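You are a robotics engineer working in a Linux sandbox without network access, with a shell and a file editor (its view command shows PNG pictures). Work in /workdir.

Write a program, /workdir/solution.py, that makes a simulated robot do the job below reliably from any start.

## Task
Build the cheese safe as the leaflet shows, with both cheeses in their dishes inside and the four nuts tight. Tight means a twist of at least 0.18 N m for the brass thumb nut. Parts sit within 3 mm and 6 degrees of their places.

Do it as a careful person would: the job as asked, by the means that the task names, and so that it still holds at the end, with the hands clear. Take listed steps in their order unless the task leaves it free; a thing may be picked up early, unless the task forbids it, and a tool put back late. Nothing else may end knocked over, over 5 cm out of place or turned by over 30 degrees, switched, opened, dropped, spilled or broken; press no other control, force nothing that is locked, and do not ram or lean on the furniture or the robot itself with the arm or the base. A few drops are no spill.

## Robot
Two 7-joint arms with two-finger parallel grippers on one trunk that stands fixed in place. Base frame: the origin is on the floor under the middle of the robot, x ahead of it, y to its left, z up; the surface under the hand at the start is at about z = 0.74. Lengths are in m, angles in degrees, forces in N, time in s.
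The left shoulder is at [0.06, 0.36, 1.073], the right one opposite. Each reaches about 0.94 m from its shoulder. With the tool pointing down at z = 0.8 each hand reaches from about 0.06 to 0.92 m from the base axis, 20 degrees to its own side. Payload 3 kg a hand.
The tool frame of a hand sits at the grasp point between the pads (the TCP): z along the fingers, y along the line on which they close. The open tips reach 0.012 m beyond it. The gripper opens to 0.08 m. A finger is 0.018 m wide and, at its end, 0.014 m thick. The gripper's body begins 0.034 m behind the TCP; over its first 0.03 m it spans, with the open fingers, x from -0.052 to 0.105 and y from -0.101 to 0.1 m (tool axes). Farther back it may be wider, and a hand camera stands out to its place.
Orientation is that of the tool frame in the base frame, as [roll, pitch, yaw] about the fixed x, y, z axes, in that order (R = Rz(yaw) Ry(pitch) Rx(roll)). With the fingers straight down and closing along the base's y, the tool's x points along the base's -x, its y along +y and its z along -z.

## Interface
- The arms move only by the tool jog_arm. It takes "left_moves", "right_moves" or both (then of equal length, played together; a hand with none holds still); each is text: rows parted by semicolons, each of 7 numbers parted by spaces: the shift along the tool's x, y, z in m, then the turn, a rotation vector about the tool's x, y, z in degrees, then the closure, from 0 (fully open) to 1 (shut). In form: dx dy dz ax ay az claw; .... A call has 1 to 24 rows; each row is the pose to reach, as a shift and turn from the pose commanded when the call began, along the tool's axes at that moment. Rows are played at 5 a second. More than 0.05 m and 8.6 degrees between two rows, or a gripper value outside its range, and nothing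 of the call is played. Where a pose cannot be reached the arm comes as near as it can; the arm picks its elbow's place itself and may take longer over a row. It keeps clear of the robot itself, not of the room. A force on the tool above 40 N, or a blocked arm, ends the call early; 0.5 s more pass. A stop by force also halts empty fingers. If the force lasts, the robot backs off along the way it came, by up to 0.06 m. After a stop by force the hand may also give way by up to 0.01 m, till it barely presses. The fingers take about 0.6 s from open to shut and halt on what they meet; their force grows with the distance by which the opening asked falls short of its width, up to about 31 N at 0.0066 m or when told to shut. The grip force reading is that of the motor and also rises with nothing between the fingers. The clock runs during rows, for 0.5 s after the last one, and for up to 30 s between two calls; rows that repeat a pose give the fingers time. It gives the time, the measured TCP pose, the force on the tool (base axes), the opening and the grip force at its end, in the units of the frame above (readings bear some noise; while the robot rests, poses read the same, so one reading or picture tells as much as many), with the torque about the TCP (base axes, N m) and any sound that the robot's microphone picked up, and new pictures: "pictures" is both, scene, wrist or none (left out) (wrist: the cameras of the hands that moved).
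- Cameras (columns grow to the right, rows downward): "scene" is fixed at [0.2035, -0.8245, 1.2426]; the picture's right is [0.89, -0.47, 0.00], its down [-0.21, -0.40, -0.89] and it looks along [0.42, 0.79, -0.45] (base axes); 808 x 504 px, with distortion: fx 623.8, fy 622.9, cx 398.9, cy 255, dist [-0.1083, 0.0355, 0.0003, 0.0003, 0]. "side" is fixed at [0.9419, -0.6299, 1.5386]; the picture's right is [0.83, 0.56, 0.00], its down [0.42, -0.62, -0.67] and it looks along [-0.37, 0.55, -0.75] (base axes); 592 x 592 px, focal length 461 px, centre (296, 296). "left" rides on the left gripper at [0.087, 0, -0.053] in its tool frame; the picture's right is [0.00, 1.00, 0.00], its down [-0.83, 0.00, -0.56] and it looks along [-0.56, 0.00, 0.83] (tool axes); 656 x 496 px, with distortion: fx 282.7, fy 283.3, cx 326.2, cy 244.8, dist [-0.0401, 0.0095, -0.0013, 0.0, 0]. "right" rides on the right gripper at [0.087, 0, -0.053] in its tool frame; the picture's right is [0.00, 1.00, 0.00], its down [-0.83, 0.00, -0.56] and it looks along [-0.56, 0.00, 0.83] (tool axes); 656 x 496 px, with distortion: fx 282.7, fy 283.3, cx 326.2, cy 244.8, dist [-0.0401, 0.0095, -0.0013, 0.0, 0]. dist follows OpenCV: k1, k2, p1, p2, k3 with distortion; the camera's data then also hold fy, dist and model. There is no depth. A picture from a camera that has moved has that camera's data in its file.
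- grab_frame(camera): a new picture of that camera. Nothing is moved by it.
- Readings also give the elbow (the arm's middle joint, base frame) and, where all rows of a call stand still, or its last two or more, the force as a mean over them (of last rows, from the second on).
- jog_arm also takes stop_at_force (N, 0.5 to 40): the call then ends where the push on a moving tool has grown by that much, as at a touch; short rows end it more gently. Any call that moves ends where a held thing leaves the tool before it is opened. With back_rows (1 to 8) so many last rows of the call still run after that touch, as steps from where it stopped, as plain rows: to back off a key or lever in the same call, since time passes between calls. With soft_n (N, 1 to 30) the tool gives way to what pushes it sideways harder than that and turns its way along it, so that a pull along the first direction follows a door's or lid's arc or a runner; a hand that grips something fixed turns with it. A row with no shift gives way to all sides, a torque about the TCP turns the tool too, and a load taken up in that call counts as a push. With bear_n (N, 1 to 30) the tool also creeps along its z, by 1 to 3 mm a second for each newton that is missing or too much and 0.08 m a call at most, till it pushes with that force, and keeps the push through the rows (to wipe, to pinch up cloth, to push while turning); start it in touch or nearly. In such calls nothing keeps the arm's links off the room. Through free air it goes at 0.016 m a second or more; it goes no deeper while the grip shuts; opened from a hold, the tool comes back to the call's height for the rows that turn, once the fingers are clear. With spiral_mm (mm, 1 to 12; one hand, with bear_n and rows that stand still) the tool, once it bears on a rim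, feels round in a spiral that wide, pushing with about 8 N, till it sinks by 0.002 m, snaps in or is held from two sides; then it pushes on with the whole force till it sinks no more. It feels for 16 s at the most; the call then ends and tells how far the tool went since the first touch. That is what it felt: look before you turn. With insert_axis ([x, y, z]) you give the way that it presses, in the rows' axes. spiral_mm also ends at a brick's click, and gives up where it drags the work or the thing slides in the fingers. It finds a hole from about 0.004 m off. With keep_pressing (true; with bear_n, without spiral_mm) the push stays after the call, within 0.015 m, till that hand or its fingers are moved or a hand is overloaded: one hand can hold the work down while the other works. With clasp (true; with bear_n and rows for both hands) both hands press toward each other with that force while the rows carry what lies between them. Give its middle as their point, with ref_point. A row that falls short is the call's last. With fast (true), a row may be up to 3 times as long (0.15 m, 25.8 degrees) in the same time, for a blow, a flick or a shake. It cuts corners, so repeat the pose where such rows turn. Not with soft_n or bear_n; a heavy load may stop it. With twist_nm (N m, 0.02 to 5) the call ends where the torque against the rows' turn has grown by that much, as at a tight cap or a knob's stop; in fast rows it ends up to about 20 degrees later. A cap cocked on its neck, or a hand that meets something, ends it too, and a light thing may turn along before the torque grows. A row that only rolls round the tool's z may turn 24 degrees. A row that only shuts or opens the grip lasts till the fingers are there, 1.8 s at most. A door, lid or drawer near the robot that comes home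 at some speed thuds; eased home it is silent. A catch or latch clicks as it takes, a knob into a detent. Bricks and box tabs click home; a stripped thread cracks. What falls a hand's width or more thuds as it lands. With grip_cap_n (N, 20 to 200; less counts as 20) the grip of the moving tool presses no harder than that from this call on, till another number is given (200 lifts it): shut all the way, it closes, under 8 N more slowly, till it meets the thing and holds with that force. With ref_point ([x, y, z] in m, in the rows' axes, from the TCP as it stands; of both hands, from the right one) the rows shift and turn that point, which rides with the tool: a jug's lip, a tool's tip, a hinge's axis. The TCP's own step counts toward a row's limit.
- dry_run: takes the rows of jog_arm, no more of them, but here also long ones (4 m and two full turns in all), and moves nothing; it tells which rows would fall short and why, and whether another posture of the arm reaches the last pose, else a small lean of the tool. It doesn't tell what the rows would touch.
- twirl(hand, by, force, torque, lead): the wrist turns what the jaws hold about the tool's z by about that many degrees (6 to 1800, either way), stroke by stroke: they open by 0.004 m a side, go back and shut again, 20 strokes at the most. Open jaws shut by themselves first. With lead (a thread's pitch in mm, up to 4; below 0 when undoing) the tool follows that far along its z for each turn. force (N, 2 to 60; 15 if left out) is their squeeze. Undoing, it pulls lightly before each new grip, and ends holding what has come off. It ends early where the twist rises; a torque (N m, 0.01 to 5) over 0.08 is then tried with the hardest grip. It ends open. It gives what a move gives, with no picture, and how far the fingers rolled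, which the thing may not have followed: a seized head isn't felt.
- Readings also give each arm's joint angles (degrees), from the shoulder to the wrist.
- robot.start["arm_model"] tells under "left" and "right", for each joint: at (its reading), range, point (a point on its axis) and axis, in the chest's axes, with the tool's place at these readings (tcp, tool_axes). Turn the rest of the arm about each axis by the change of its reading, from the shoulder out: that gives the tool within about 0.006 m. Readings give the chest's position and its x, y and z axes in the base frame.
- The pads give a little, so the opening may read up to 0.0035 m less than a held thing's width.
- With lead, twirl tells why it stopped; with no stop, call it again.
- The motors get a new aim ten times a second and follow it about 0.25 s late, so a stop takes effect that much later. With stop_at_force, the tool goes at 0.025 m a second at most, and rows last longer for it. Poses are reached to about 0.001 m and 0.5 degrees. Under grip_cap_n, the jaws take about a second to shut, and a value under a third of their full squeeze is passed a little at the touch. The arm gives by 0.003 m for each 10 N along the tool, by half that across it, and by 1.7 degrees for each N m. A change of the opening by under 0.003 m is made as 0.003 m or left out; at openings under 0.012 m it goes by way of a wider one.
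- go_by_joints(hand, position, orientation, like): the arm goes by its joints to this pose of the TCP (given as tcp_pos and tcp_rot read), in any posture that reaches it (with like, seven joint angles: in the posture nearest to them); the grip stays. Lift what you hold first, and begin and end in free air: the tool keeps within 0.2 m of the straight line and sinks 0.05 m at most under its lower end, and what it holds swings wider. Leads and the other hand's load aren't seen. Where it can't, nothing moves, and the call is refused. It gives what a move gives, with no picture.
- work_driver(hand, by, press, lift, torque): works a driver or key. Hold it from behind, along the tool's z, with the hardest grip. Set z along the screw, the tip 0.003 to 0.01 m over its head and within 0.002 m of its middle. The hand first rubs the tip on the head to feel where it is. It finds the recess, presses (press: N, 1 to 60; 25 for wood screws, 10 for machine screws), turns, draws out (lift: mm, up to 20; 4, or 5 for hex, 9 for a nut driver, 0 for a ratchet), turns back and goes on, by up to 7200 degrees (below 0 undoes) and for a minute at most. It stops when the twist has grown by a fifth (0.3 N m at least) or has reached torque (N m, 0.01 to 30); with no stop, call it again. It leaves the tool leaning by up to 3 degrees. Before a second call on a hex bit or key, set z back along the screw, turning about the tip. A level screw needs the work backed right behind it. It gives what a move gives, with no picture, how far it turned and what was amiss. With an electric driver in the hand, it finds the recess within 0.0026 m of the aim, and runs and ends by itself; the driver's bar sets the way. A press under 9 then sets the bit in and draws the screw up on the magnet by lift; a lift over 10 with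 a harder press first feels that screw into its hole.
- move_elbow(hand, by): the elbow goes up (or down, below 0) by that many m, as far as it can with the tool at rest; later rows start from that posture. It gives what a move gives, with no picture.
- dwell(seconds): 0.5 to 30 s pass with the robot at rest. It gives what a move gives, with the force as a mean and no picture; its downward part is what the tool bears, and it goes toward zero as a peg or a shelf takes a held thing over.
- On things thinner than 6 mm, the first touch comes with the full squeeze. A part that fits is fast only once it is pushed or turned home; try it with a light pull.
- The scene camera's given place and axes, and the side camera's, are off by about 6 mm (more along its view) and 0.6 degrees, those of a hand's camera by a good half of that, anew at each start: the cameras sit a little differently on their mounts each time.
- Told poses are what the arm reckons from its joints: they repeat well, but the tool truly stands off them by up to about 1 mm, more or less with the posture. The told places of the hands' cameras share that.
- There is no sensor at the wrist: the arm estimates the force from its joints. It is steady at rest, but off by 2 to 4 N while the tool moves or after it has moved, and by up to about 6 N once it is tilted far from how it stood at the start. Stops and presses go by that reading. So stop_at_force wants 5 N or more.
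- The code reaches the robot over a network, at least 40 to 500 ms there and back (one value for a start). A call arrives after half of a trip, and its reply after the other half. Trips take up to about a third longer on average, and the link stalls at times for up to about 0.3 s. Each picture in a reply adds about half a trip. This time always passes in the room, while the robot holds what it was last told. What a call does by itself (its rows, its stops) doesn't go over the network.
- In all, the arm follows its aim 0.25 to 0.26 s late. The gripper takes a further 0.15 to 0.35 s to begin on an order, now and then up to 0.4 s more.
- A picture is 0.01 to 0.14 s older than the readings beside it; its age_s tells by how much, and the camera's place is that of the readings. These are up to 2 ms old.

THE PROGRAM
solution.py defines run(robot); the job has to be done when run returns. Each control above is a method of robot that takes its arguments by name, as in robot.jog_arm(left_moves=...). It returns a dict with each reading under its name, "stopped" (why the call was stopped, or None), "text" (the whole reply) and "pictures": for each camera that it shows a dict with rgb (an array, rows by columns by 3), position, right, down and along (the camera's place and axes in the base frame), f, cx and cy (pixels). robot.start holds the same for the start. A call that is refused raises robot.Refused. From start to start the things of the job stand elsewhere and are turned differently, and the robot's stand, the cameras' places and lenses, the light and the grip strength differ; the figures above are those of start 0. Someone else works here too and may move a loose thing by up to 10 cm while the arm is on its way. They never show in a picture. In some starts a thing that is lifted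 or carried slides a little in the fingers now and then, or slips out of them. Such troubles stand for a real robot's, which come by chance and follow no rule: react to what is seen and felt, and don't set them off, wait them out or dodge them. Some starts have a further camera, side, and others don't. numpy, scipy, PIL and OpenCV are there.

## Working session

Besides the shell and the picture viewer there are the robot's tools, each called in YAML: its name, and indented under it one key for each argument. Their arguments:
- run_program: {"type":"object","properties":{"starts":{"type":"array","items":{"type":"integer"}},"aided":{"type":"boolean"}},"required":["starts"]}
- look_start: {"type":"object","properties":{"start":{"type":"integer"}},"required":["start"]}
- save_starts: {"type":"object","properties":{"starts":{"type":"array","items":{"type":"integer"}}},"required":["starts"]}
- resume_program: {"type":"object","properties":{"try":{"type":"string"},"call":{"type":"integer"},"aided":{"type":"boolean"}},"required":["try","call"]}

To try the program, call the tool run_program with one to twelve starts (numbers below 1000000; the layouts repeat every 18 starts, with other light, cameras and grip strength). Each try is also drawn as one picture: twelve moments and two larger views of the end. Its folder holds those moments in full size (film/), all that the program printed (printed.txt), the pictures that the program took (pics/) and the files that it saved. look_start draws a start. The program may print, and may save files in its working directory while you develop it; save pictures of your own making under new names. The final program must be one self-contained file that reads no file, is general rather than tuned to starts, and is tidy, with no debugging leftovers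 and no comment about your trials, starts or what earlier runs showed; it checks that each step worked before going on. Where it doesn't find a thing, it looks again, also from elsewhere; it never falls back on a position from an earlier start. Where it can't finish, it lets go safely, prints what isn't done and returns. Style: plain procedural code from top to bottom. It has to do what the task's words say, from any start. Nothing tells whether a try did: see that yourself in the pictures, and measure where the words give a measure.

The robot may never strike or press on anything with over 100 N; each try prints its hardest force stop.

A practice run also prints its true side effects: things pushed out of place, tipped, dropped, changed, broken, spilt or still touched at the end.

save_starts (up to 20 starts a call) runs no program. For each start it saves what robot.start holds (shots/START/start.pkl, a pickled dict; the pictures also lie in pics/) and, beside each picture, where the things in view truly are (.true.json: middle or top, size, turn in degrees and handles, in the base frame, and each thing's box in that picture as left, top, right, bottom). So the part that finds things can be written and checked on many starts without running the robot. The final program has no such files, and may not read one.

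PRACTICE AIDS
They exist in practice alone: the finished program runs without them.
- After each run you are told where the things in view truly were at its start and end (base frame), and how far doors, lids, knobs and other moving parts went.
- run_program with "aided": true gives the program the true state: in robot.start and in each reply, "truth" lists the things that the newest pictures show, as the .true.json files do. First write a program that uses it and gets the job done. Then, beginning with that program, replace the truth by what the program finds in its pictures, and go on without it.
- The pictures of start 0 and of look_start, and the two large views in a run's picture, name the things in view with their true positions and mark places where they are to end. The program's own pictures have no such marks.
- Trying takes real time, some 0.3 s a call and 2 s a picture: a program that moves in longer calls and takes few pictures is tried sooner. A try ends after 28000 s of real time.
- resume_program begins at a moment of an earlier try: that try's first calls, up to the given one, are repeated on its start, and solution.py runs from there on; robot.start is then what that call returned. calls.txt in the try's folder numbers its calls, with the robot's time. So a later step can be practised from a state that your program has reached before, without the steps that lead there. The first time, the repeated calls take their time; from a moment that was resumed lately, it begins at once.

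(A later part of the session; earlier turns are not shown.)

View /workdir/dev/v.png

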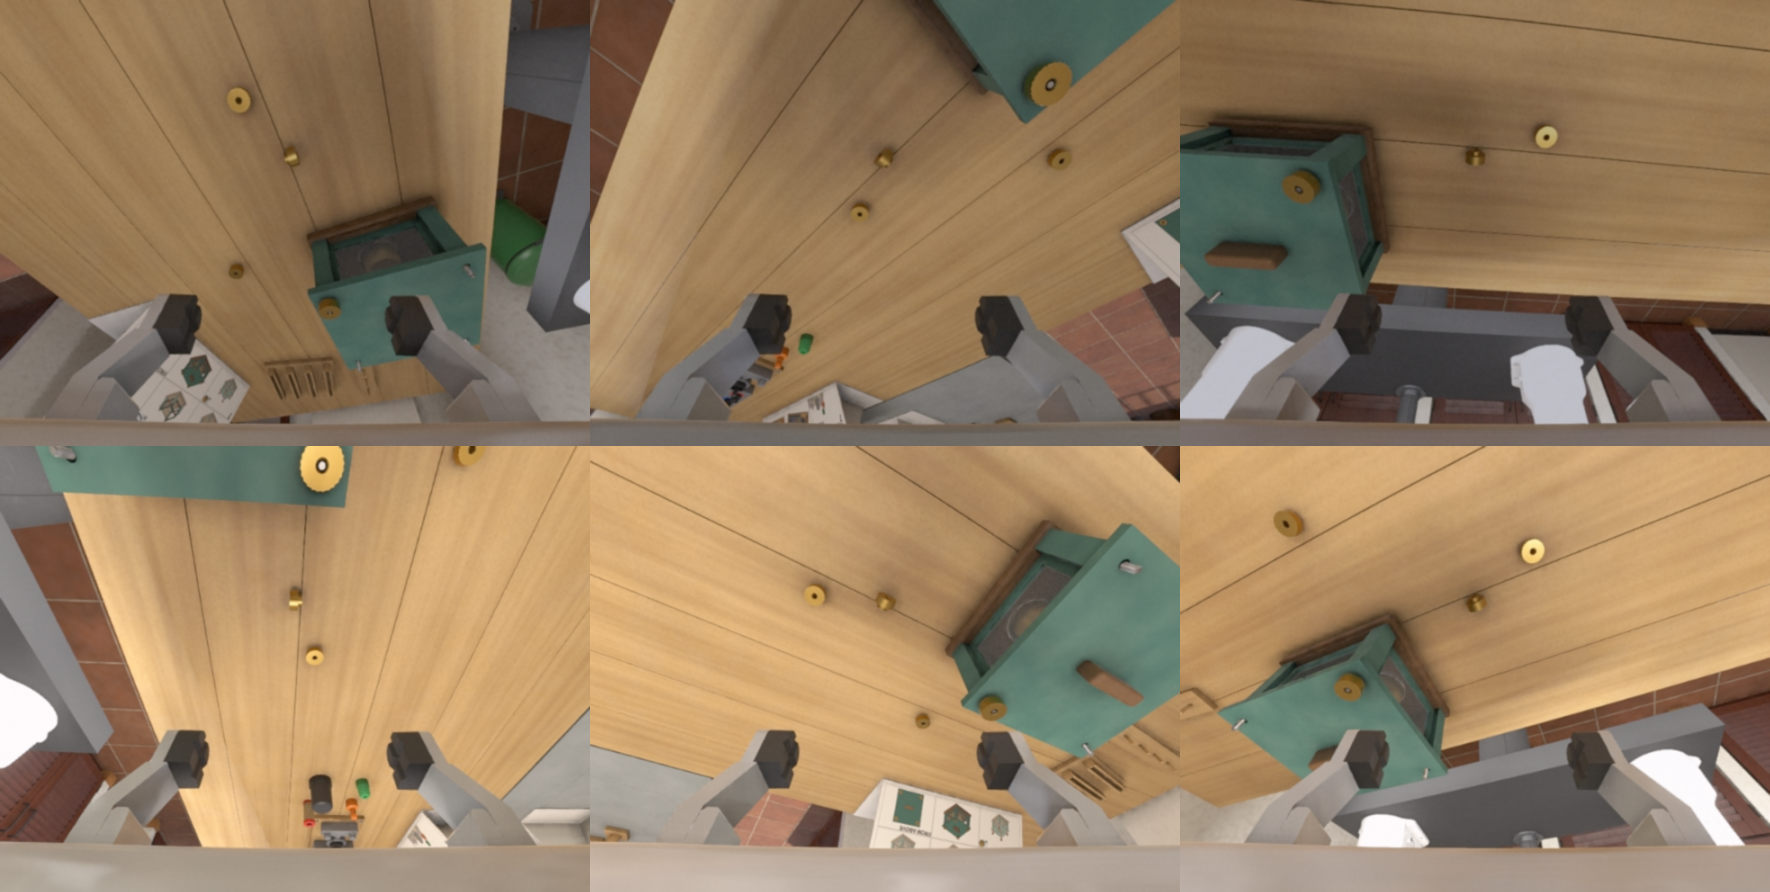

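```bash
cd /workdir && ls src dev && wc -l src/*.py && cat dev/build.sh && cat src/fa_lost.py
```

```text
dev:
a.png
b.png
build.sh
bundle.py
c.png
cases
cases.py
cmp.py
common.py
drop_half.py
dropper.py
e1.py
e2.py
e20.py
e21.py
e3.py
e4.py
e5.py
ed.py
ex_flip.py
fake.py
geom.py
hunts_a.pkl
hunts_b.pkl
hunts_c.pkl
l1.txt
l2.txt
leaf.pkl
lib0.py
loc_a.txt
loc_b.txt
m_left0.png
m_left1.png
m_right0.png
m_right1.png
m_scene0.png
m_scene1.png
mk_fake.py
mkcases.py
mkdrop.py
notwirl.py
off.py
oldloc
plans.py
show.py
sv.py
t1.py
t2.py
t_pic.py
t_survey.py
t_tight.py
tab.py
tab.txt
tail.py
tw.py
v.png
v2.png
x1.py
x10.py
x11.py
x12.py
x13.py
x14.py
x15.py
x16.py
x17.py
x18.py
x19.py
x19b.py
x2.py
x20.py
x21.py
x3.py
x4.py
x4_after.txt
x4_after2.txt
x4_before.txt
x5.py
x6.py
x7.py
x8.py
x9.py
y1.py
y2.py
y3.py
y4.py
y5.py
y6.py
z1.py
z10.py
z11.py
z12.py
z13.py
z14.py
z2.py
z3.py
z4.py
z5.py
z6.py
z7.py
z9.py

src:
a_head.py
b_motion.py
c_vision.py
d_shapes.py
e_search.py
f0_survey.py
fa_lost.py
g_plan.py
h_handle.py
z_run.py
   180 src/a_head.py
   213 src/b_motion.py
   228 src/c_vision.py
   134 src/d_shapes.py
   218 src/e_search.py
   126 src/f0_survey.py
   207 src/fa_lost.py
   295 src/g_plan.py
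   438 src/h_handle.py
    49 src/z_run.py
  2088 total
#!/bin/bash
# build.sh            -> clean solution.py
# build.sh dev [checkpoint.pkl] [extra.py] -> with dev tail
cd /workdir; cat src/*.py > solution.py
if [ "$1" = dev ]; then cat dev/tail.py >> solution.py; shift
 for a in "$@"; do case $a in
  *.pkl) python3 -c "import sys,base64,zlib;print('RESUME=%r'%base64.b64encode(zlib.compress(open('$a','rb').read())).decode())" >> solution.py;;
  *.py) cat $a >> solution.py;; esac; done
fi
python3 -m py_compile solution.py && wc -l solution.py
# ---------------------------------------------------------------- finding a part that lies anyhow

def wire(kind, count=6):
    """Points on a part's edges, from its middle: place, direction, and the normals of the two faces that meet there."""
    (x, y), half, edges = HALVES[kind], HEIGHTS[kind] / 2 * UP, []
    if kind in ROUND:
        corners, spacing = ring(np.zeros(3), x, ANY, 12)[:, :3], 0.7 * x
    else:
        corners, spacing = np.array([(x, y, 0), (-x, y, 0), (-x, -y, 0), (x, -y, 0)]), max(2 * x, HEIGHTS[kind]) / count
    outs = np.cross(unit(np.roll(corners, -1, 0) - corners), UP)
    for start, end, out, before in zip(corners, np.roll(corners, -1, 0), outs, np.roll(outs, 1, 0)):
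        edges += [(start + half, end + half, out, UP), (start - half, end - half, out, -UP),
                  (start - half, start + half, out, before)]
    return np.vstack([edge(*line, round(np.linalg.norm(line[1] - line[0]) / spacing)) for line in edges])


def kinship(kind, colours):
    """1 where the colour may be that of the part."""
    if kind in ("post", "panel", "roof"):
        return greenness(colours)
    blue = colours[..., 2] / (colours[..., 1] + 1)
    glint = (kind == "nut") & (colours[..., 1] > 235)
    return np.maximum(glint, np.clip(({"nut": 0.58, "cheese": 0.65, "board": 0.74}[kind] - blue) / 0.08, 0, 1))


def clues(view, kind, solids, blur):
    """Maps of the view: its edges, by their direction, the part's colour and the depth of what is known to be there."""
    eye, (rows, columns) = eye_of(view), view["rgb"].shape[:2]
    lens = np.vstack([np.c_[np.diag(view["focal"]), view["centre"]], UP])
    pixels = np.mgrid[0.5:columns:2, 0.5:rows:2].T
    rays = cv2.undistortPoints(pixels.reshape(-1, 1, 2), lens, np.array(view["dist"])).reshape(pixels.shape)
    ends = apply(eye, np.dstack([rays, np.ones(rays.shape[:2])]))
    depth = first_hit(eye[:3, 3], ends, view["solids"] + solids, 0.002)
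    colour = kinship(kind, view["rgb"])
    cosine, sine, power = edge_directions(view["rgb"])
    weight = ndimage.maximum_filter(colour, 5) * (power / ndimage.maximum_filter(power, 3)) ** 3
    maps = [ndimage.gaussian_filter(weight * values, blur) * 2 * blur for values in (cosine, sine)]
    maps += [ndimage.gaussian_filter(colour, blur / 2), depth.repeat(2, 0).repeat(2, 1)]
    return dict(view, rgb=np.dstack(maps).astype(np.float32))


def relief(solids):
    """The heights of the boxes over the workspace."""
    grid = grid_over(WORKSPACE)
    return TABLE + 100 * np.maximum(0, 1 - first_hit(np.array([0.6, 0, TABLE + 100]), grid, solids, -0.002))


def heights_over(ground, kind, poses):
    """How high the points of the part's wire are over the ground, with its middle at each of the poses."""
    points = apply_each(poses, wire(kind)[:, :3])
    return points[..., 2] - look_up(ground, points)


def footing(ground, kind, poses):
    """How well the part, with its middle at each of the poses, rests on the ground."""
    heights = heights_over(ground, kind, poses)
    return -(0.5 * np.clip(-heights / 0.02, 0, 1).mean(1) + np.clip(heights.min(1) - 0.01, 0, 0.05)
             + 0.1 * (margin_at(poses[:, :3, 3]) == 0))


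def evidence(maps, kind, poses):
    """How well the part, with its middle at each of the poses, agrees with the maps."""
    rim, total = wire(kind).astype(np.float32), np.zeros(len(poses))
    inner = rim[::3, :3] * (0.9 if kind == "panel" else 0.7)
    for view in maps:
        local = (inverse(eye_of(view)) @ poses).astype(np.float32)
        turn = local[:, :3, :3].transpose(0, 2, 1)
        places = np.vstack([rim[:, :3], inner]) @ turn + local[:, None, :3, 3]
        pixels, inside = project(view, np.eye(4), places)
        cosine, sine, colour, depth = sample(view, pixels).transpose(2, 0, 1)
        shown = inside & (places[..., 2] < depth)
        total += 0.15 * ((colour - 1) * shown)[:, len(rim):].mean(1)
        places, cosine, sine, shown = (values[:, :len(rim)] for values in (places, cosine, sine, shown))
        along, one, other = (rim[:, at:at + 3] @ turn for at in (3, 6, 9))
        u, v = (along[..., :2] * places[..., 2:] - places[..., :2] * along[..., 2:]).transpose(2, 0, 1)
        agreement = np.tanh(np.maximum(0, cosine * (u * u - v * v) - sine * 2 * u * v) / (u * u + v * v + 1e-9))
        contour = (one * places).sum(-1) * (other * places).sum(-1) < 0
        total += ((agreement - 0.3) * (contour & shown)).mean(1)
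    return total


def guesses(kind, last, ground, count, dice):
    """Poses in which a part may have come to rest: as it was or on any face, level or leaning, on whatever is there."""
    faces = Rotation.create_group("O").as_matrix()[dice.integers(24, size=count)]
    as_it_was = dice.random(count) < 0.4
    faces[as_it_was] = last[:3, :3]
    yaws = dice.normal(size=count) * np.where(as_it_was, 0.3, 9)
    leans = dice.normal(size=(count, 3)) * dice.choice([0, 0, 0.1, 0.4], (count, 1))
    poses = np.tile(np.eye(4), (count, 1, 1))
    poses[:, :3, :3] = (Rotation.from_rotvec(leans) * Rotation.from_euler("z", yaws)).as_matrix() @ faces
    poses[:, :2, 3] = last[:2, 3] + dice.normal(size=(count, 2)) * dice.choice([0.012, 0.05, 0.1, 0.18], (count, 1))
    rests = np.quantile(heights_over(ground, kind, poses), [0, 0.1], axis=1)[dice.integers(2, size=count), range(count)]
    poses[:, 2, 3] = dice.normal(size=count) * dice.choice([0, 0.015], count) - rests
    return poses


def best_distinct(poses, scores, count):
    """The best poses, no two of them at about the same place."""
    order = np.argsort(-scores)
    first = np.unique(np.round(poses[order, :3, 3] / 0.008), axis=0, return_index=True)[1]
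    return poses[order[np.sort(first)[:count]]]


def hunt(kind, views, last, solids):
    """Likely poses of a part that was lost near its last pose: many guesses, the best of them bettered by trial."""
    dice, size, ground = np.random.default_rng(len(views)), size_of(kind), relief(solids)
    batches = [guesses(kind, last @ middle_of(kind), ground, 5000, dice) for _ in range(40)]

    def rate(batch):
        return evidence(maps, kind, batch) + footing(ground, kind, batch)

    for blur, count in ((4, 2000), (2.2, 300), (1.2, 40)):
        maps = [clues(view, kind, solids, blur) for view in views]
        poses = best_distinct(np.vstack(batches), np.hstack([rate(batch) for batch in batches]), count)
        scores = rate(poses)
        for _ in range(80):
            steps = dice.normal(size=(len(poses), 6)) * (dice.random((len(poses), 6)) < 0.4) * 0.0012 * blur
            trials = poses.copy()
            trials[:, :3, :3] = poses[:, :3, :3] @ Rotation.from_rotvec(1.5 * steps[:, 3:] / size).as_matrix()
            trials[:, :3, 3] += (poses[:, :3, :3] @ steps[:, :3, None])[..., 0]
            tried = rate(trials)
            poses[tried > scores], scores = trials[tried > scores], np.maximum(tried, scores)
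        batches = [poses]
    return best_distinct(poses, scores, 12) @ inverse(middle_of(kind))


def top_up(kind, pose, last):
    """Of a part's two ends, takes for the top the one that lies higher, or further from where it fell."""
    return max((pose, pose @ flip_of(kind)), key=lambda end: end[2, 3] + 0.5 * gap(end, last))


def levelled(kind, pose):
    """A round part at the same place: standing, and on its side in all directions; a nut also upside down."""
    full = 360 if kind == "nut" else 180
    turns = [turned(y=slant) for slant in range(0, full, 180)]
    turns += [turned(z=yaw) @ turned(y=90) for yaw in range(0, full, 45)]
    return [pose_of((pose @ middle_of(kind))[:3, 3]) @ turn @ inverse(middle_of(kind)) for turn in turns]


def best_fit(kind, views, poses, solids):
    """The best of the free fits that start from these poses, and its merit. What hardly shows counts for less."""
    shape, doubt, best = OUTLINES[kind], (0.004, 0.004, 0.004, 6, 6, 6 * (kind not in ROUND)), (None, 0.0)
    maps = [clues(view, kind, solids, 1.2) for view in views]
    if kind in ROUND:
        poses = poses + [level for pose in poses for level in levelled(kind, pose)]
    for pose in poses:
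        pose = handle_along_x(views, pose) if kind == "roof" else pose
        pose, share = fit(views, shape, pose, doubt, (6, 3, 2, 1.5), solids)
        middle = pose @ middle_of(kind)
        shown = sum(len(seen_outline(view, eye_of(view), shape, pose, solids)[0]) for view in views)
        merit = share * min(1.0, shown / (1.3 * len(shape(np.ones(3)))))
        merit += min(0.15, evidence(maps, kind, middle[None])[0])
        if merit > best[1] and all(box_distance(solid, middle[:3, 3]) > -ROD_RADIUS for solid in solids):
            best = pose, merit
    return best


def empty_homes(part):
    """Where parts of its shape stood at the start, and no other one stands now."""
    alike = [other for other in parts() if HALVES[other["kind"]] == HALVES[part["kind"]]]
    return [other["home"] for other in alike
            if all(gap(other["home"], third["pose"]) > 0.02 for third in alike if third is not part)]


def locate(part, views):
    """The best fit of a lost part, and its merit. It may well have fallen into a seat, or back to where it was."""
    kind, last, solids = part["kind"], part["pose"], obstacles(part)
    places = [standing(kind, views, pose, solids, 0.012)[0] for pose in [last] + empty_homes(part) + free_seats(kind)
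              if gap(pose, last) < 0.15]
    places += search(kind, views, 3, solids=solids) if kind in TOPS else []
    fits = [best_fit(kind, views, places, solids)]
    if fits[0][1] < 0.87:
        places = [top_up(kind, pose, last) for pose in hunt(kind, views, last, solids)]
        fits.append(best_fit(kind, views, places, solids))
    return max(fits, key=lambda result: result[1])


def look_over(hand, centre):
    """Three views of a place, from all around it."""
    views, now["opening"][hand] = [], OPEN
    for turn in (0, 115, -115):
        pose = tool_pose((*centre[:2], TRAVEL_HEIGHT), bearing(hand, centre) + (turn - 45) * SIDE[hand])
        travel(hand, within_reach(hand, off_the_walls(pose @ pose_of((0.03, 0, 0))), 0.02))
        views.append(look(hand))
    return views


def find_again(part):
    """Looks for a lost part from around its last place, then from the lookouts, and at last from around where it is."""
    lookouts = [(0, 1), (2, 3, 4)]
    for _ in range(3):
        centre = part["pose"] @ middle_of(part["kind"])
        views = look_over(nearest_hand(centre), centre[:3, 3])
        if gap(centre, now["base"]) < 0.15:
            find_safe(views[-1])
        pose, merit = locate(part, views)
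        while merit < 0.68 and lookouts:
            views += [view for index in lookouts.pop(0) for view in look_around(index)]
            pose, merit = locate(part, views)
        if merit < 0.58:
            return False
        part["pose"], part["lost"] = grooves_along_xy(views[:3], pose) if part["kind"] == "post" else pose, False
        if gap(pose, centre) < 0.13:
            break
    return True
```

```bash
cd /workdir && cat src/h_handle.py
```

```text
# ---------------------------------------------------------------- keeping track of the safe

def safe_outline(eye):
    """The base and the posts on it."""
    posts = [moved(post_outline, inverse(now["base"]) @ part["pose"])(eye) for part in parts("post", True)]
    return np.vstack([base_outline(eye)] + posts)


def move_safe(motion):
    for part in parts(done=True):
        part["pose"] = motion @ part["pose"]
    now["base"] = motion @ now["base"]


def cores(group):
    """The parts' boxes, shrunk so that they don't hide their own outlines."""
    return [(frame, half - 0.0025) for frame, half in bodies(group)]


def find_safe(view, solids=()):
    """Measures the safe, first where it was last seen and then further around. Returns whether it was found."""
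    roofs = parts("roof", True)
    shape, before = (roof_outline, roofs[0]["pose"]) if roofs else (safe_outline, now["base"])
    level = pose_of((*before[:2, 3], TABLE + ROOF_TOP * len(roofs)), yaw_of(before))
    for wide in (False, True):
        guess = scan_wide([view], shape, level, solids) if wide else level
        motion = guess @ inverse(level)
        hiding = [(motion @ frame, half) for frame, half in cores(parts("nut" if roofs else None, True))] + list(solids)
        pose, share = fit([view], shape, scan_near([view], shape, guess, 0.008, 1, hiding),
                          (0.002, 0.002, 0.001, 0, 0, 1), (3, 2, 1.5), hiding)
        if share > 0.5:
            move_safe(pose @ inverse(before))
            if roofs:
                play_in_holes = (0.0007, 0.0007, 0, 0, 0, 0.3)
                now["base"] = fit([view], tips_outline, now["base"], play_in_holes, (3, 2, 1.5), hiding)[0]
            return True
    return False


def over_safe(hand, goal, height, aim=(-0.38, 0, 0.92), short=0.0):
    """The tool at this height, turned as at the goal, where its camera's aim falls this short of the safe's middle."""
    pose = raised(goal, height)
    eye, aim = apply(pose, now["mount"][hand][:3, 3]), pose[:3, :3] @ aim
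    seen = eye + aim * (TABLE + DISH_FLOOR + CHEESE_HEIGHT - eye[2]) / aim[2]
    return within_reach(hand, shifted(pose, (now["base"][:3, 3] - seen + short * pose[:3, 0]) * (1, 1, 0)))


def inspect(hand, pose):
    """Measures the safe with the empty hand over it, turned as at the pose. Returns the view, or None."""
    now["opening"][hand] = OPEN
    for height in (0.27, 0.36):
        before = now["base"]
        goal = over_safe(hand, tool_pose(pose[:3, 3], heading(pose)), TABLE + height)
        if gap(tool(hand), before) < 0.15:
            move(hand, within_reach(hand, raised(tool(hand), TABLE + 0.21), 0.003), goal, settle=1)
        else:
            travel(hand, goal)
        view = look(hand)
        if find_safe(view) and (height > 0.3 or gap(now["base"], before) < 0.03):
            return view
    return None


# ---------------------------------------------------------------- taking a part

ATTEMPTS, DRAGS = 12, 3


def lower(hand, goal, contacts=(), way=UP):
    """Goes down the way to the goal till it touches, slowly around the heights over it at which that may happen."""
    offset = (tool(hand) - goal)[:3, 3]
    path, height = [], offset @ way
    if np.linalg.norm(offset - height * way) > 0.01:
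        return False
    while height > 0 or not path:
        slow = any(-0.006 < height - contact < 0.008 for contact in contacts)
        height = max(0.0, height - (0.002 if slow else 0.005))
        path.append(shifted(goal, height * way))
    return play({hand: path}, stop_at_force=TOUCH) and distance(tool(hand), goal) < 0.004


def press_on(hand, goal):
    """Lowers the fingertips onto what they should meet at the goal and presses lightly. Returns whether they met it."""
    lower(hand, shifted(goal, -0.005 * UP), (0.005, 0.012))
    return -0.004 < (tool(hand) - goal)[2, 3] < 0.008 and move(hand, shifted(tool(hand), -0.0012 * UP), settle=1)


def holding(hand, across):
    return abs(width(hand) - across + 0.001) < 0.003


def still_holding(plan):
    play({plan["hand"]: [tool(plan["hand"])] * 3})
    return holding(plan["hand"], plan["grip"]["width"])


def let_go(hand, opening):
    set_fingers(hand, opening)
    move(hand, within_reach(hand, shifted(tool(hand), 0.03 * unit(UP - tool(hand)[:3, 2])), 0.003), stride=0.015)


def viewpoint(part, plan):
    """Where the hand stops to look before it takes the part. A panel shows best from a little aside."""
    hand, pick = plan["hand"], part["pose"] @ plan["pick"]
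    aside = pick[:3, 1] * np.sign(pick[:3, 1] @ (now["shoulder"][hand] - pick[:3, 3]))
    poses = [shifted(pick, HOVER * UP + 0.025 * aside), shifted(pick, HOVER * UP)]
    roomy = clearances(hand, poses[:1], plan["grip"]["opening"], obstacles()).min() > 0.005
    return within_reach(hand, poses[0] if part["kind"] in FLAT and roomy else poses[1], 0.003)


def grasp(part, plan):
    """From the viewpoint, takes hold of the part and draws it up. Returns whether it came along."""
    kind, hand, grip, goal = part["kind"], plan["hand"], plan["grip"], part["pose"] @ plan["pick"]
    way = unit(UP - goal[2, 1] * goal[:3, 1])
    way = UP if grip["shallow"] else way
    if (move(hand, shifted(goal, 0.025 * way), settle=2, stop_at_force=2 * TOUCH)
            and (press_on(hand, goal) if grip["shallow"] else lower(hand, goal, way=way))):
        set_fingers(hand, 0.0, grip_cap_n=20 if kind == "cheese" else 200)
        if (holding(hand, grip["width"]) and move(hand, shifted(goal, 0.03 * UP), stride=0.01)
                and move(hand, shifted(goal, LIFT[kind] * UP))):
            return True
        if still_holding(plan):
            lower(hand, goal)
    let_go(hand, grip["opening"])
    part["lost"] = True
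    return False


def take(part, plan):
    """Looks at the part from close by and picks it up. Returns False if it isn't as planned, or didn't come along."""
    kind, hand, before = part["kind"], plan["hand"], part["pose"]
    now["opening"][hand] = plan["grip"]["opening"]
    now["tried"].append((hand, plan["grip"]["key"]))
    if not travel(hand, viewpoint(part, plan)):
        now["tried"] += now["tried"][-1:] * 2
        return False
    view = look(hand)
    pose, share = standing(kind, [view], before, obstacles(part), 0.003 if kind == "board" else 0.008)
    part["lost"] = share < (0.35 if kind == "board" or len(now["tried"]) > 2 else 0.45)
    if part["lost"]:
        return False
    if kind == "post" and lean_of(pose) < 30:
        pose = grooves_along_xy([view], pose)
        pose = right_way_up(view, pose) if gap(pose, part["home"]) > 0.005 else pose
    part["pose"] = pose
    return (pose[:3, :3] * before[:3, :3]).sum(0).min() > 0.9 and grasp(part, plan)


# ---------------------------------------------------------------- putting a part down

# The heights at which the parts first meet the safe as they come down.
ENTRY = {"cheese": DISH_RIM, "post": ROD_TOP, "panel": PLATE_TOP + POST_LENGTH, "board": PLATE_TOP + POST_LENGTH,
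         "roof": ROD_TOP, "nut": ROD_TOP}


def load_of(kind, held):
    """Points around the held part's underside, in the tool's frame."""
    return apply(held, footprint(0.02) / 0.02 * (*HALVES[kind], 0) - HEIGHTS[kind] * UP)


def in_hand(view, kind, held):
    """The pose of the held part in the tool's frame. It may have slid or swung between the pads."""
    frame, outline, turn = view["tool"], moved(OUTLINES[kind], held), 0 if kind in ROUND else 0.5
    swings = [frame @ turned(y=pitch) for pitch in (range(-12, 13) if kind in FLAT else range(-9, 10, 3))]
    slides = np.array(list(itertools.product(np.arange(-8, 9), [0], np.arange(-3, 11)))) @ frame[:3, :3].T / 1000
    near, far = (fit([view], outline, guess, (0.002, 0.0005, 0.002, turn, 2, turn), (6, 3, 2, 1.5))
                 for guess in (frame, scan([view], outline, swings, slides, spread=2)))
    return inverse(frame) @ (far if far[1] > near[1] + 0.15 else near)[0] @ held


def bring_down(hand, goal, contacts, feel):
    """Lowers the held part. With feel, the hand searches around at each rim it meets. Returns whether it got down."""
    aim, felt = goal, np.inf
    for _ in range(3):
        lower(hand, shifted(aim, -0.001 * UP), contacts)
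        if tool(hand)[2, 3] - goal[2, 3] < 0.003:
            return True
        if not feel or tool(hand)[2, 3] > felt - 0.002 or gap(tool(hand), goal) > 0.005 or width(hand) < 0.002:
            break
        play({hand: [tool(hand)] * 2}, bear_n=8, spiral_mm=4, insert_axis=(-tool(hand)[2, :3]).tolist())
        aim, felt = shifted(goal, (tool(hand) - goal)[:3, 3] * (1, 1, 0)), tool(hand)[2, 3]
    return False


def set_down(part, plan, target):
    """Carries the held part to the target, or as near as it gets, and lets go. Returns whether it stands there."""
    kind, hand = part["kind"], plan["hand"]
    above = within_reach(hand, shifted(target @ inverse(plan["held"]), LIFT[kind] * UP), 0.003)
    load = load_of(kind, plan["held"])
    if holding(hand, plan["grip"]["width"]) and (travel(hand, above, load) or still_holding(plan)):
        plan["held"] = in_hand(look(hand), kind, plan["held"])
        goal = target @ inverse(plan["held"])
        move(hand, shifted(goal, (LIFT[kind] - 0.02) * UP), settle=1)
        if still_holding(plan):
            below = shifted(tool(hand), (goal - tool(hand))[2, 3] * UP)
            bring_down(hand, goal if gap(goal, below) < 0.005 else below, (0.002, 0.025), kind in FLAT)
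    pose = tool(hand) @ plan["held"]
    part["lost"] = distance(pose, target) > 0.003 or lean_of(target) > 10 or not still_holding(plan)
    part["pose"] = pose if part["lost"] else target
    let_go(hand, plan["grip"]["opening"])
    return not part["lost"]


def corner_first(seat, held, entry):
    """Tool poses that bring one lower corner of a panel into its groove, then swing the other one in."""
    end = np.sign(held[0, 0])
    corner = pose_of((end * PANEL_HALF, 0, -PANEL_HEIGHT))
    steps = ((-0.003, 0.012, 4), (-0.003, -0.006, 4), (0.002, -0.006, 4), (0.002, -0.008, 0), (0, -0.02, 0))
    return [seat @ corner @ nudge((end * out, 0, entry + height, 0, end * np.radians(pitch), 0))
            @ inverse(corner) @ inverse(held) for out, height, pitch in steps]


def insert(kind, hand, seat, held, feel):
    """Lowers the held part into its seat. Returns whether it got all the way down."""
    goal, entry = seat @ inverse(held), TABLE + ENTRY[kind] + HEIGHTS[kind] - seat[2, 3]
    way = corner_first(seat, held, entry) if kind in FLAT else [shifted(goal, (entry + 0.012) * UP)]
    if not move(hand, raised(way[0], tool(hand)[2, 3]), way[0], settle=1):
        return False
    if way[1:] and not move(hand, *way[1:], stride=0.002, stop_at_force=TOUCH):
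        return False
    return bring_down(hand, goal, (entry, 0.004), feel) or kind in FLAT and tool(hand)[2, 3] - goal[2, 3] < 0.006


def watch_pose(kind, hand, above, held):
    """Where the hand stops to see the safe and its load. A panel's lower corner shows best against a cheese."""
    if kind in FLAT:
        corner = apply(held, (np.sign(held[0, 0]) * PANEL_HALF, 0, -PANEL_HEIGHT))
        return over_safe(hand, above, 0.0, corner - now["mount"][hand][:3, 3], 0.048)
    return above if kind == "roof" else over_safe(hand, above, TABLE + 0.26 * (kind == "nut"))


def put(part, plan, seat):
    """Brings the held part to a seat, given in the base's frame. Returns whether it went in."""
    kind, hand = part["kind"], plan["hand"]
    rise = max(ROD_TOP, ROOF_TOP + HANDLE_HEIGHT * (kind == "nut")) + HEIGHTS[kind] - seat[2, 3] + 0.025
    for attempt in range(3):
        above = shifted(now["base"] @ seat @ inverse(plan["held"]), rise * UP)
        watch = watch_pose(kind, hand, above, plan["held"])
        if attempt:
            arrived = move(hand, raised(tool(hand), above[2, 3]), stride=0.01) and move(hand, watch, settle=1)
        else:
            arrived = travel(hand, watch, load_of(kind, plan["held"]))
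        if arrived:
            view, feel = look(hand), attempt > 0 and kind not in ("cheese", *FLAT)
            plan["held"] = in_hand(view, kind, plan["held"])
            if ((kind == "roof" or find_safe(view, body(kind, tool(hand) @ plan["held"])))
                    and insert(kind, hand, now["base"] @ seat, plan["held"], feel)
                    and holding(hand, plan["grip"]["width"])):
                return True
        if not still_holding(plan):
            return False
    move(hand, raised(tool(hand), above[2, 3]), stride=0.01)
    return False


def to_seat(part, plan):
    """Picks the part up and puts it into the plan's seat, or else back to where it was."""
    seat = inverse(now["base"]) @ plan["target"]
    if take(part, plan):
        origin = part["pose"] @ plan["pick"] @ plan["held"]
        if put(part, plan, seat):
            let_go(plan["hand"], plan["grip"]["opening"])
            part["pose"] = now["base"] @ seat
        else:
            set_down(part, plan, origin)


def seat_of(kind, pose):
    """The free seat that a part at this pose is in, or None."""
    for seat in free_seats(kind):
        turn = wrap(yaw_of(pose) - yaw_of(seat), SYMMETRY[kind])
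        if gap(pose, seat) < 0.003 and distance(pose, seat) < 0.004 and lean_of(pose) < 6 and abs(turn) < 8:
            return seat
    return None


def sits(part):
    """If the part should be in a seat, looks whether it is. Then it counts as done."""
    kind, hand, seat = part["kind"], nearest_hand(part["pose"]), seat_of(part["kind"], part["pose"])
    if seat is None:
        return False
    part["pose"], part["done"] = seat, True
    view, solids = inspect(hand, tool(hand)), cores(parts(done=True))
    part["done"] = False
    if view is not None:
        doubt = (0.002 * (kind not in FLAT), 0.002, 0.002, 0, 0, 2 * (kind not in ROUND))
        pose, share = fit([view], OUTLINES[kind], part["pose"], doubt, (6, 3, 2, 1.5), solids)
        pose = grooves_along_xy([view], pose) if kind == "post" else pose
        part["done"] = share > 0.3 and seat_of(kind, pose) is not None
        part["pose"] = part["pose"] if part["done"] else pose
    return part["done"]


def plan_to_ease(part, keep_clear=()):
    """A plan that leaves the part where it is easier to take: upright if that can be done, or else lying."""
    kind = part["kind"]
    if kind in FLAT:
        slots = [home for home in empty_homes(part) if gap(home, part["pose"]) > 0.01]
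        for _ in range(2):
            if plan := plan_for(part, slots, grips(kind)) or plan_for(part, resting_poses(part, 0), grips(kind)):
                return plan
            part["pose"] = part["pose"] @ flip_of(kind)
        return None
    slants = [slant for slant in (0, 90, 180) if abs(slant - lean_of(part["pose"]) + 45) < 90]
    plans = (plan_for(part, resting_poses(part, slant, keep_clear), grips(kind)) for slant in slants)
    return next((plan for plan in plans if plan), None)


def drag(part):
    """Presses on a part that the fingers can't get round, and slides it toward more room. Returns False if it can't."""
    plan = plan_to_drag(part)
    if plan:
        hand, goal, shift = plan
        now["opening"][hand] = 0.0
        if travel(hand, within_reach(hand, shifted(goal, HOVER * UP), 0.003)) and press_on(hand, goal):
            move(hand, shifted(tool(hand), shift), stride=0.005, stop_at_force=2 * TOUCH)
        part["pose"], part["lost"] = shifted(part["pose"], (tool(hand) - goal)[:3, 3] * (1, 1, 0)), True
        let_go(hand, 0.0)
    return bool(plan)


def fit_part(part):
    """Takes a part to a free seat, by way of the table if need be. Returns whether it sits there."""
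    kind, now["tried"], drags = part["kind"], [], 0
    for attempt in itertools.count():
        if part["lost"] and not find_again(part):
            return False
        if sits(part) or attempt == ATTEMPTS:
            return part["done"]
        if kind == "roof":
            inspect(min(HANDS, key=lambda hand: gap(rest_pose(hand), part["pose"])), tool_pose(UP, 0))
        if plan := plan_for(part, free_seats(kind), upright_grips(kind)):
            to_seat(part, plan)
        elif plan := plan_to_ease(part):
            if take(part, plan):
                set_down(part, plan, plan["target"])
        elif drags < DRAGS and drag(part):
            drags += 1
        else:
            return False


# ---------------------------------------------------------------- making room

def set_aside(part, keep_clear=()):
    """Moves a part to a free place on the table. Returns whether it got there."""
    now["tried"] = []
    for _ in range(ATTEMPTS):
        plan = plan_to_ease(part, keep_clear)
        if plan and take(part, plan) and set_down(part, plan, plan["target"]):
            return True
        if not plan or part["lost"] and not find_again(part):
            break
    return False


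def slide_base(place):
    """Slides the base toward the place by the rims of its dishes, where these meet."""
    pinches = [tool_pose((0, 0, DISH_FLOOR + 0.0135 + 0.002 * (tilt != 0)), yaw, tilt)
               for yaw in (90, 270) for tilt in TILTS[:5]]
    options = []
    for hand in HANDS:
        poses = [now["base"] @ pinch for pinch in pinches]
        costs = (pose_costs(hand, poses, 0.03, obstacles(), 0.1)
                 + pose_costs(hand, [place @ pinch for pinch in pinches], 0.03, now["fixtures"] + bodies(parts()), 0.1))
        options += [(cost, hand, pinch) for cost, pinch in zip(costs, pinches)]
    cost, hand, pinch = min(options, key=lambda option: option[0])
    if not np.isfinite(cost) or inspect(hand, now["base"] @ pinch) is None:
        return
    goal = now["base"] @ pinch
    now["opening"][hand] = 0.03
    above = within_reach(hand, raised(goal, TABLE + 0.2))
    if move(hand, above, shifted(goal, 0.025 * UP), settle=1) and lower(hand, goal):
        set_fingers(hand, 0.0, grip_cap_n=200)
        if holding(hand, 0.01):
            move(hand, shifted(goal, (place - now["base"])[:3, 3] * (1, 1, 0)), stride=0.01, stop_at_force=25)
            move_safe(pose_of((tool(hand) - goal)[:3, 3] * (1, 1, 0)))
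    let_go(hand, 0.03)
    inspect(hand, tool(hand))


def arrange():
    """Brings the base within easy reach of both hands, and moves parts that are in its way or would be shut in."""
    stuck = []
    for _ in range(6):
        shift = best_shift(stuck)
        if not shift.any():
            break
        blocking = next(([part] for part in in_the_way(shift) if not set_aside(part, swept(shift))), [])
        if not blocking:
            slide_base(shifted(now["base"], shift))
        stuck = stuck + blocking if blocking else []
    for part in parts("roof") + parts("nut"):
        if trouble_beside(now["base"], ways_to_take(part)) > AWKWARD:
            set_aside(part)


# ---------------------------------------------------------------- tightening a nut

TWIST, PROOF_TWIST = 0.3, 0.24


def screw_down(hand, twist, turn):
    """Turns the nut between the fingers, by that much at most. Returns whether it came to bear the twist."""
    while turn > 6 and tool(hand)[2, 3] > TABLE + ROOF_TOP + FINGER_TIP:
        now["reply"] = now["robot"].twirl(hand=hand, by=min(turn, 1800), lead=1000 * NUT_PITCH, torque=twist, force=30)
        if now["reply"]["stopped"]:
            return "twist" in now["reply"]["stopped"]
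        turn -= max(240, abs(now["reply"]["fingers rolled"]))
    return False


def tighten(nut, twist):
    """Screws a nut down its rod. Returns whether it bore the twist and is seen to be down on the roof."""
    corner = CORNERS[np.argmin(np.linalg.norm(apply(now["base"], CORNERS) - nut["pose"][:3, 3], axis=1))]
    top = nut["pose"][:3, 3] + 0.0005 * UP
    poses = {hand: tool_pose(top, bearing(hand, top) - 45 * SIDE[hand]) for hand in HANDS}
    costs = {hand: pose_costs(hand, poses[hand], 0.045, [], 0.05)[0] for hand in HANDS}
    hand = min(HANDS, key=lambda hand: costs[hand] + 3 * gap(tool(hand), nut["pose"]))
    if gap(tool(hand), now["base"]) > 0.15 and inspect(hand, poses[hand]) is None:
        return False
    down = pose_of(corner + (ROOF_TOP + NUT_HEIGHT) * UP)
    turn = 240 + 360 * max(0.0, (nut["pose"] - now["base"] @ down)[2, 3]) / NUT_PITCH
    goal = shifted(poses[hand], (apply(now["base"], corner) - top) * (1, 1, 0))
    now["opening"][hand] = 0.045
    tight = (move(hand, shifted(goal, 0.04 * UP), shifted(goal, 0.02 * UP), settle=1) and lower(hand, goal)
             and screw_down(hand, twist, turn))
    unwind(hand)
    let_go(hand, 0.045)
    view = inspect(hand, tool(hand))
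    if view is None:
        return False
    down = now["base"] @ down
    pose, share = fit([view], nut_outline, scan([view], nut_outline, [down], np.arange(-2, 12)[:, None] * 0.001 * UP),
                      (0.0007, 0.0007, 0.002, 0, 0, 0), (3, 2, 1.5))
    nut["pose"] = shifted(down, (pose - down)[2, 3] * UP)
    return tight and share > 0.4 and (pose - down)[2, 3] < 0.002
```

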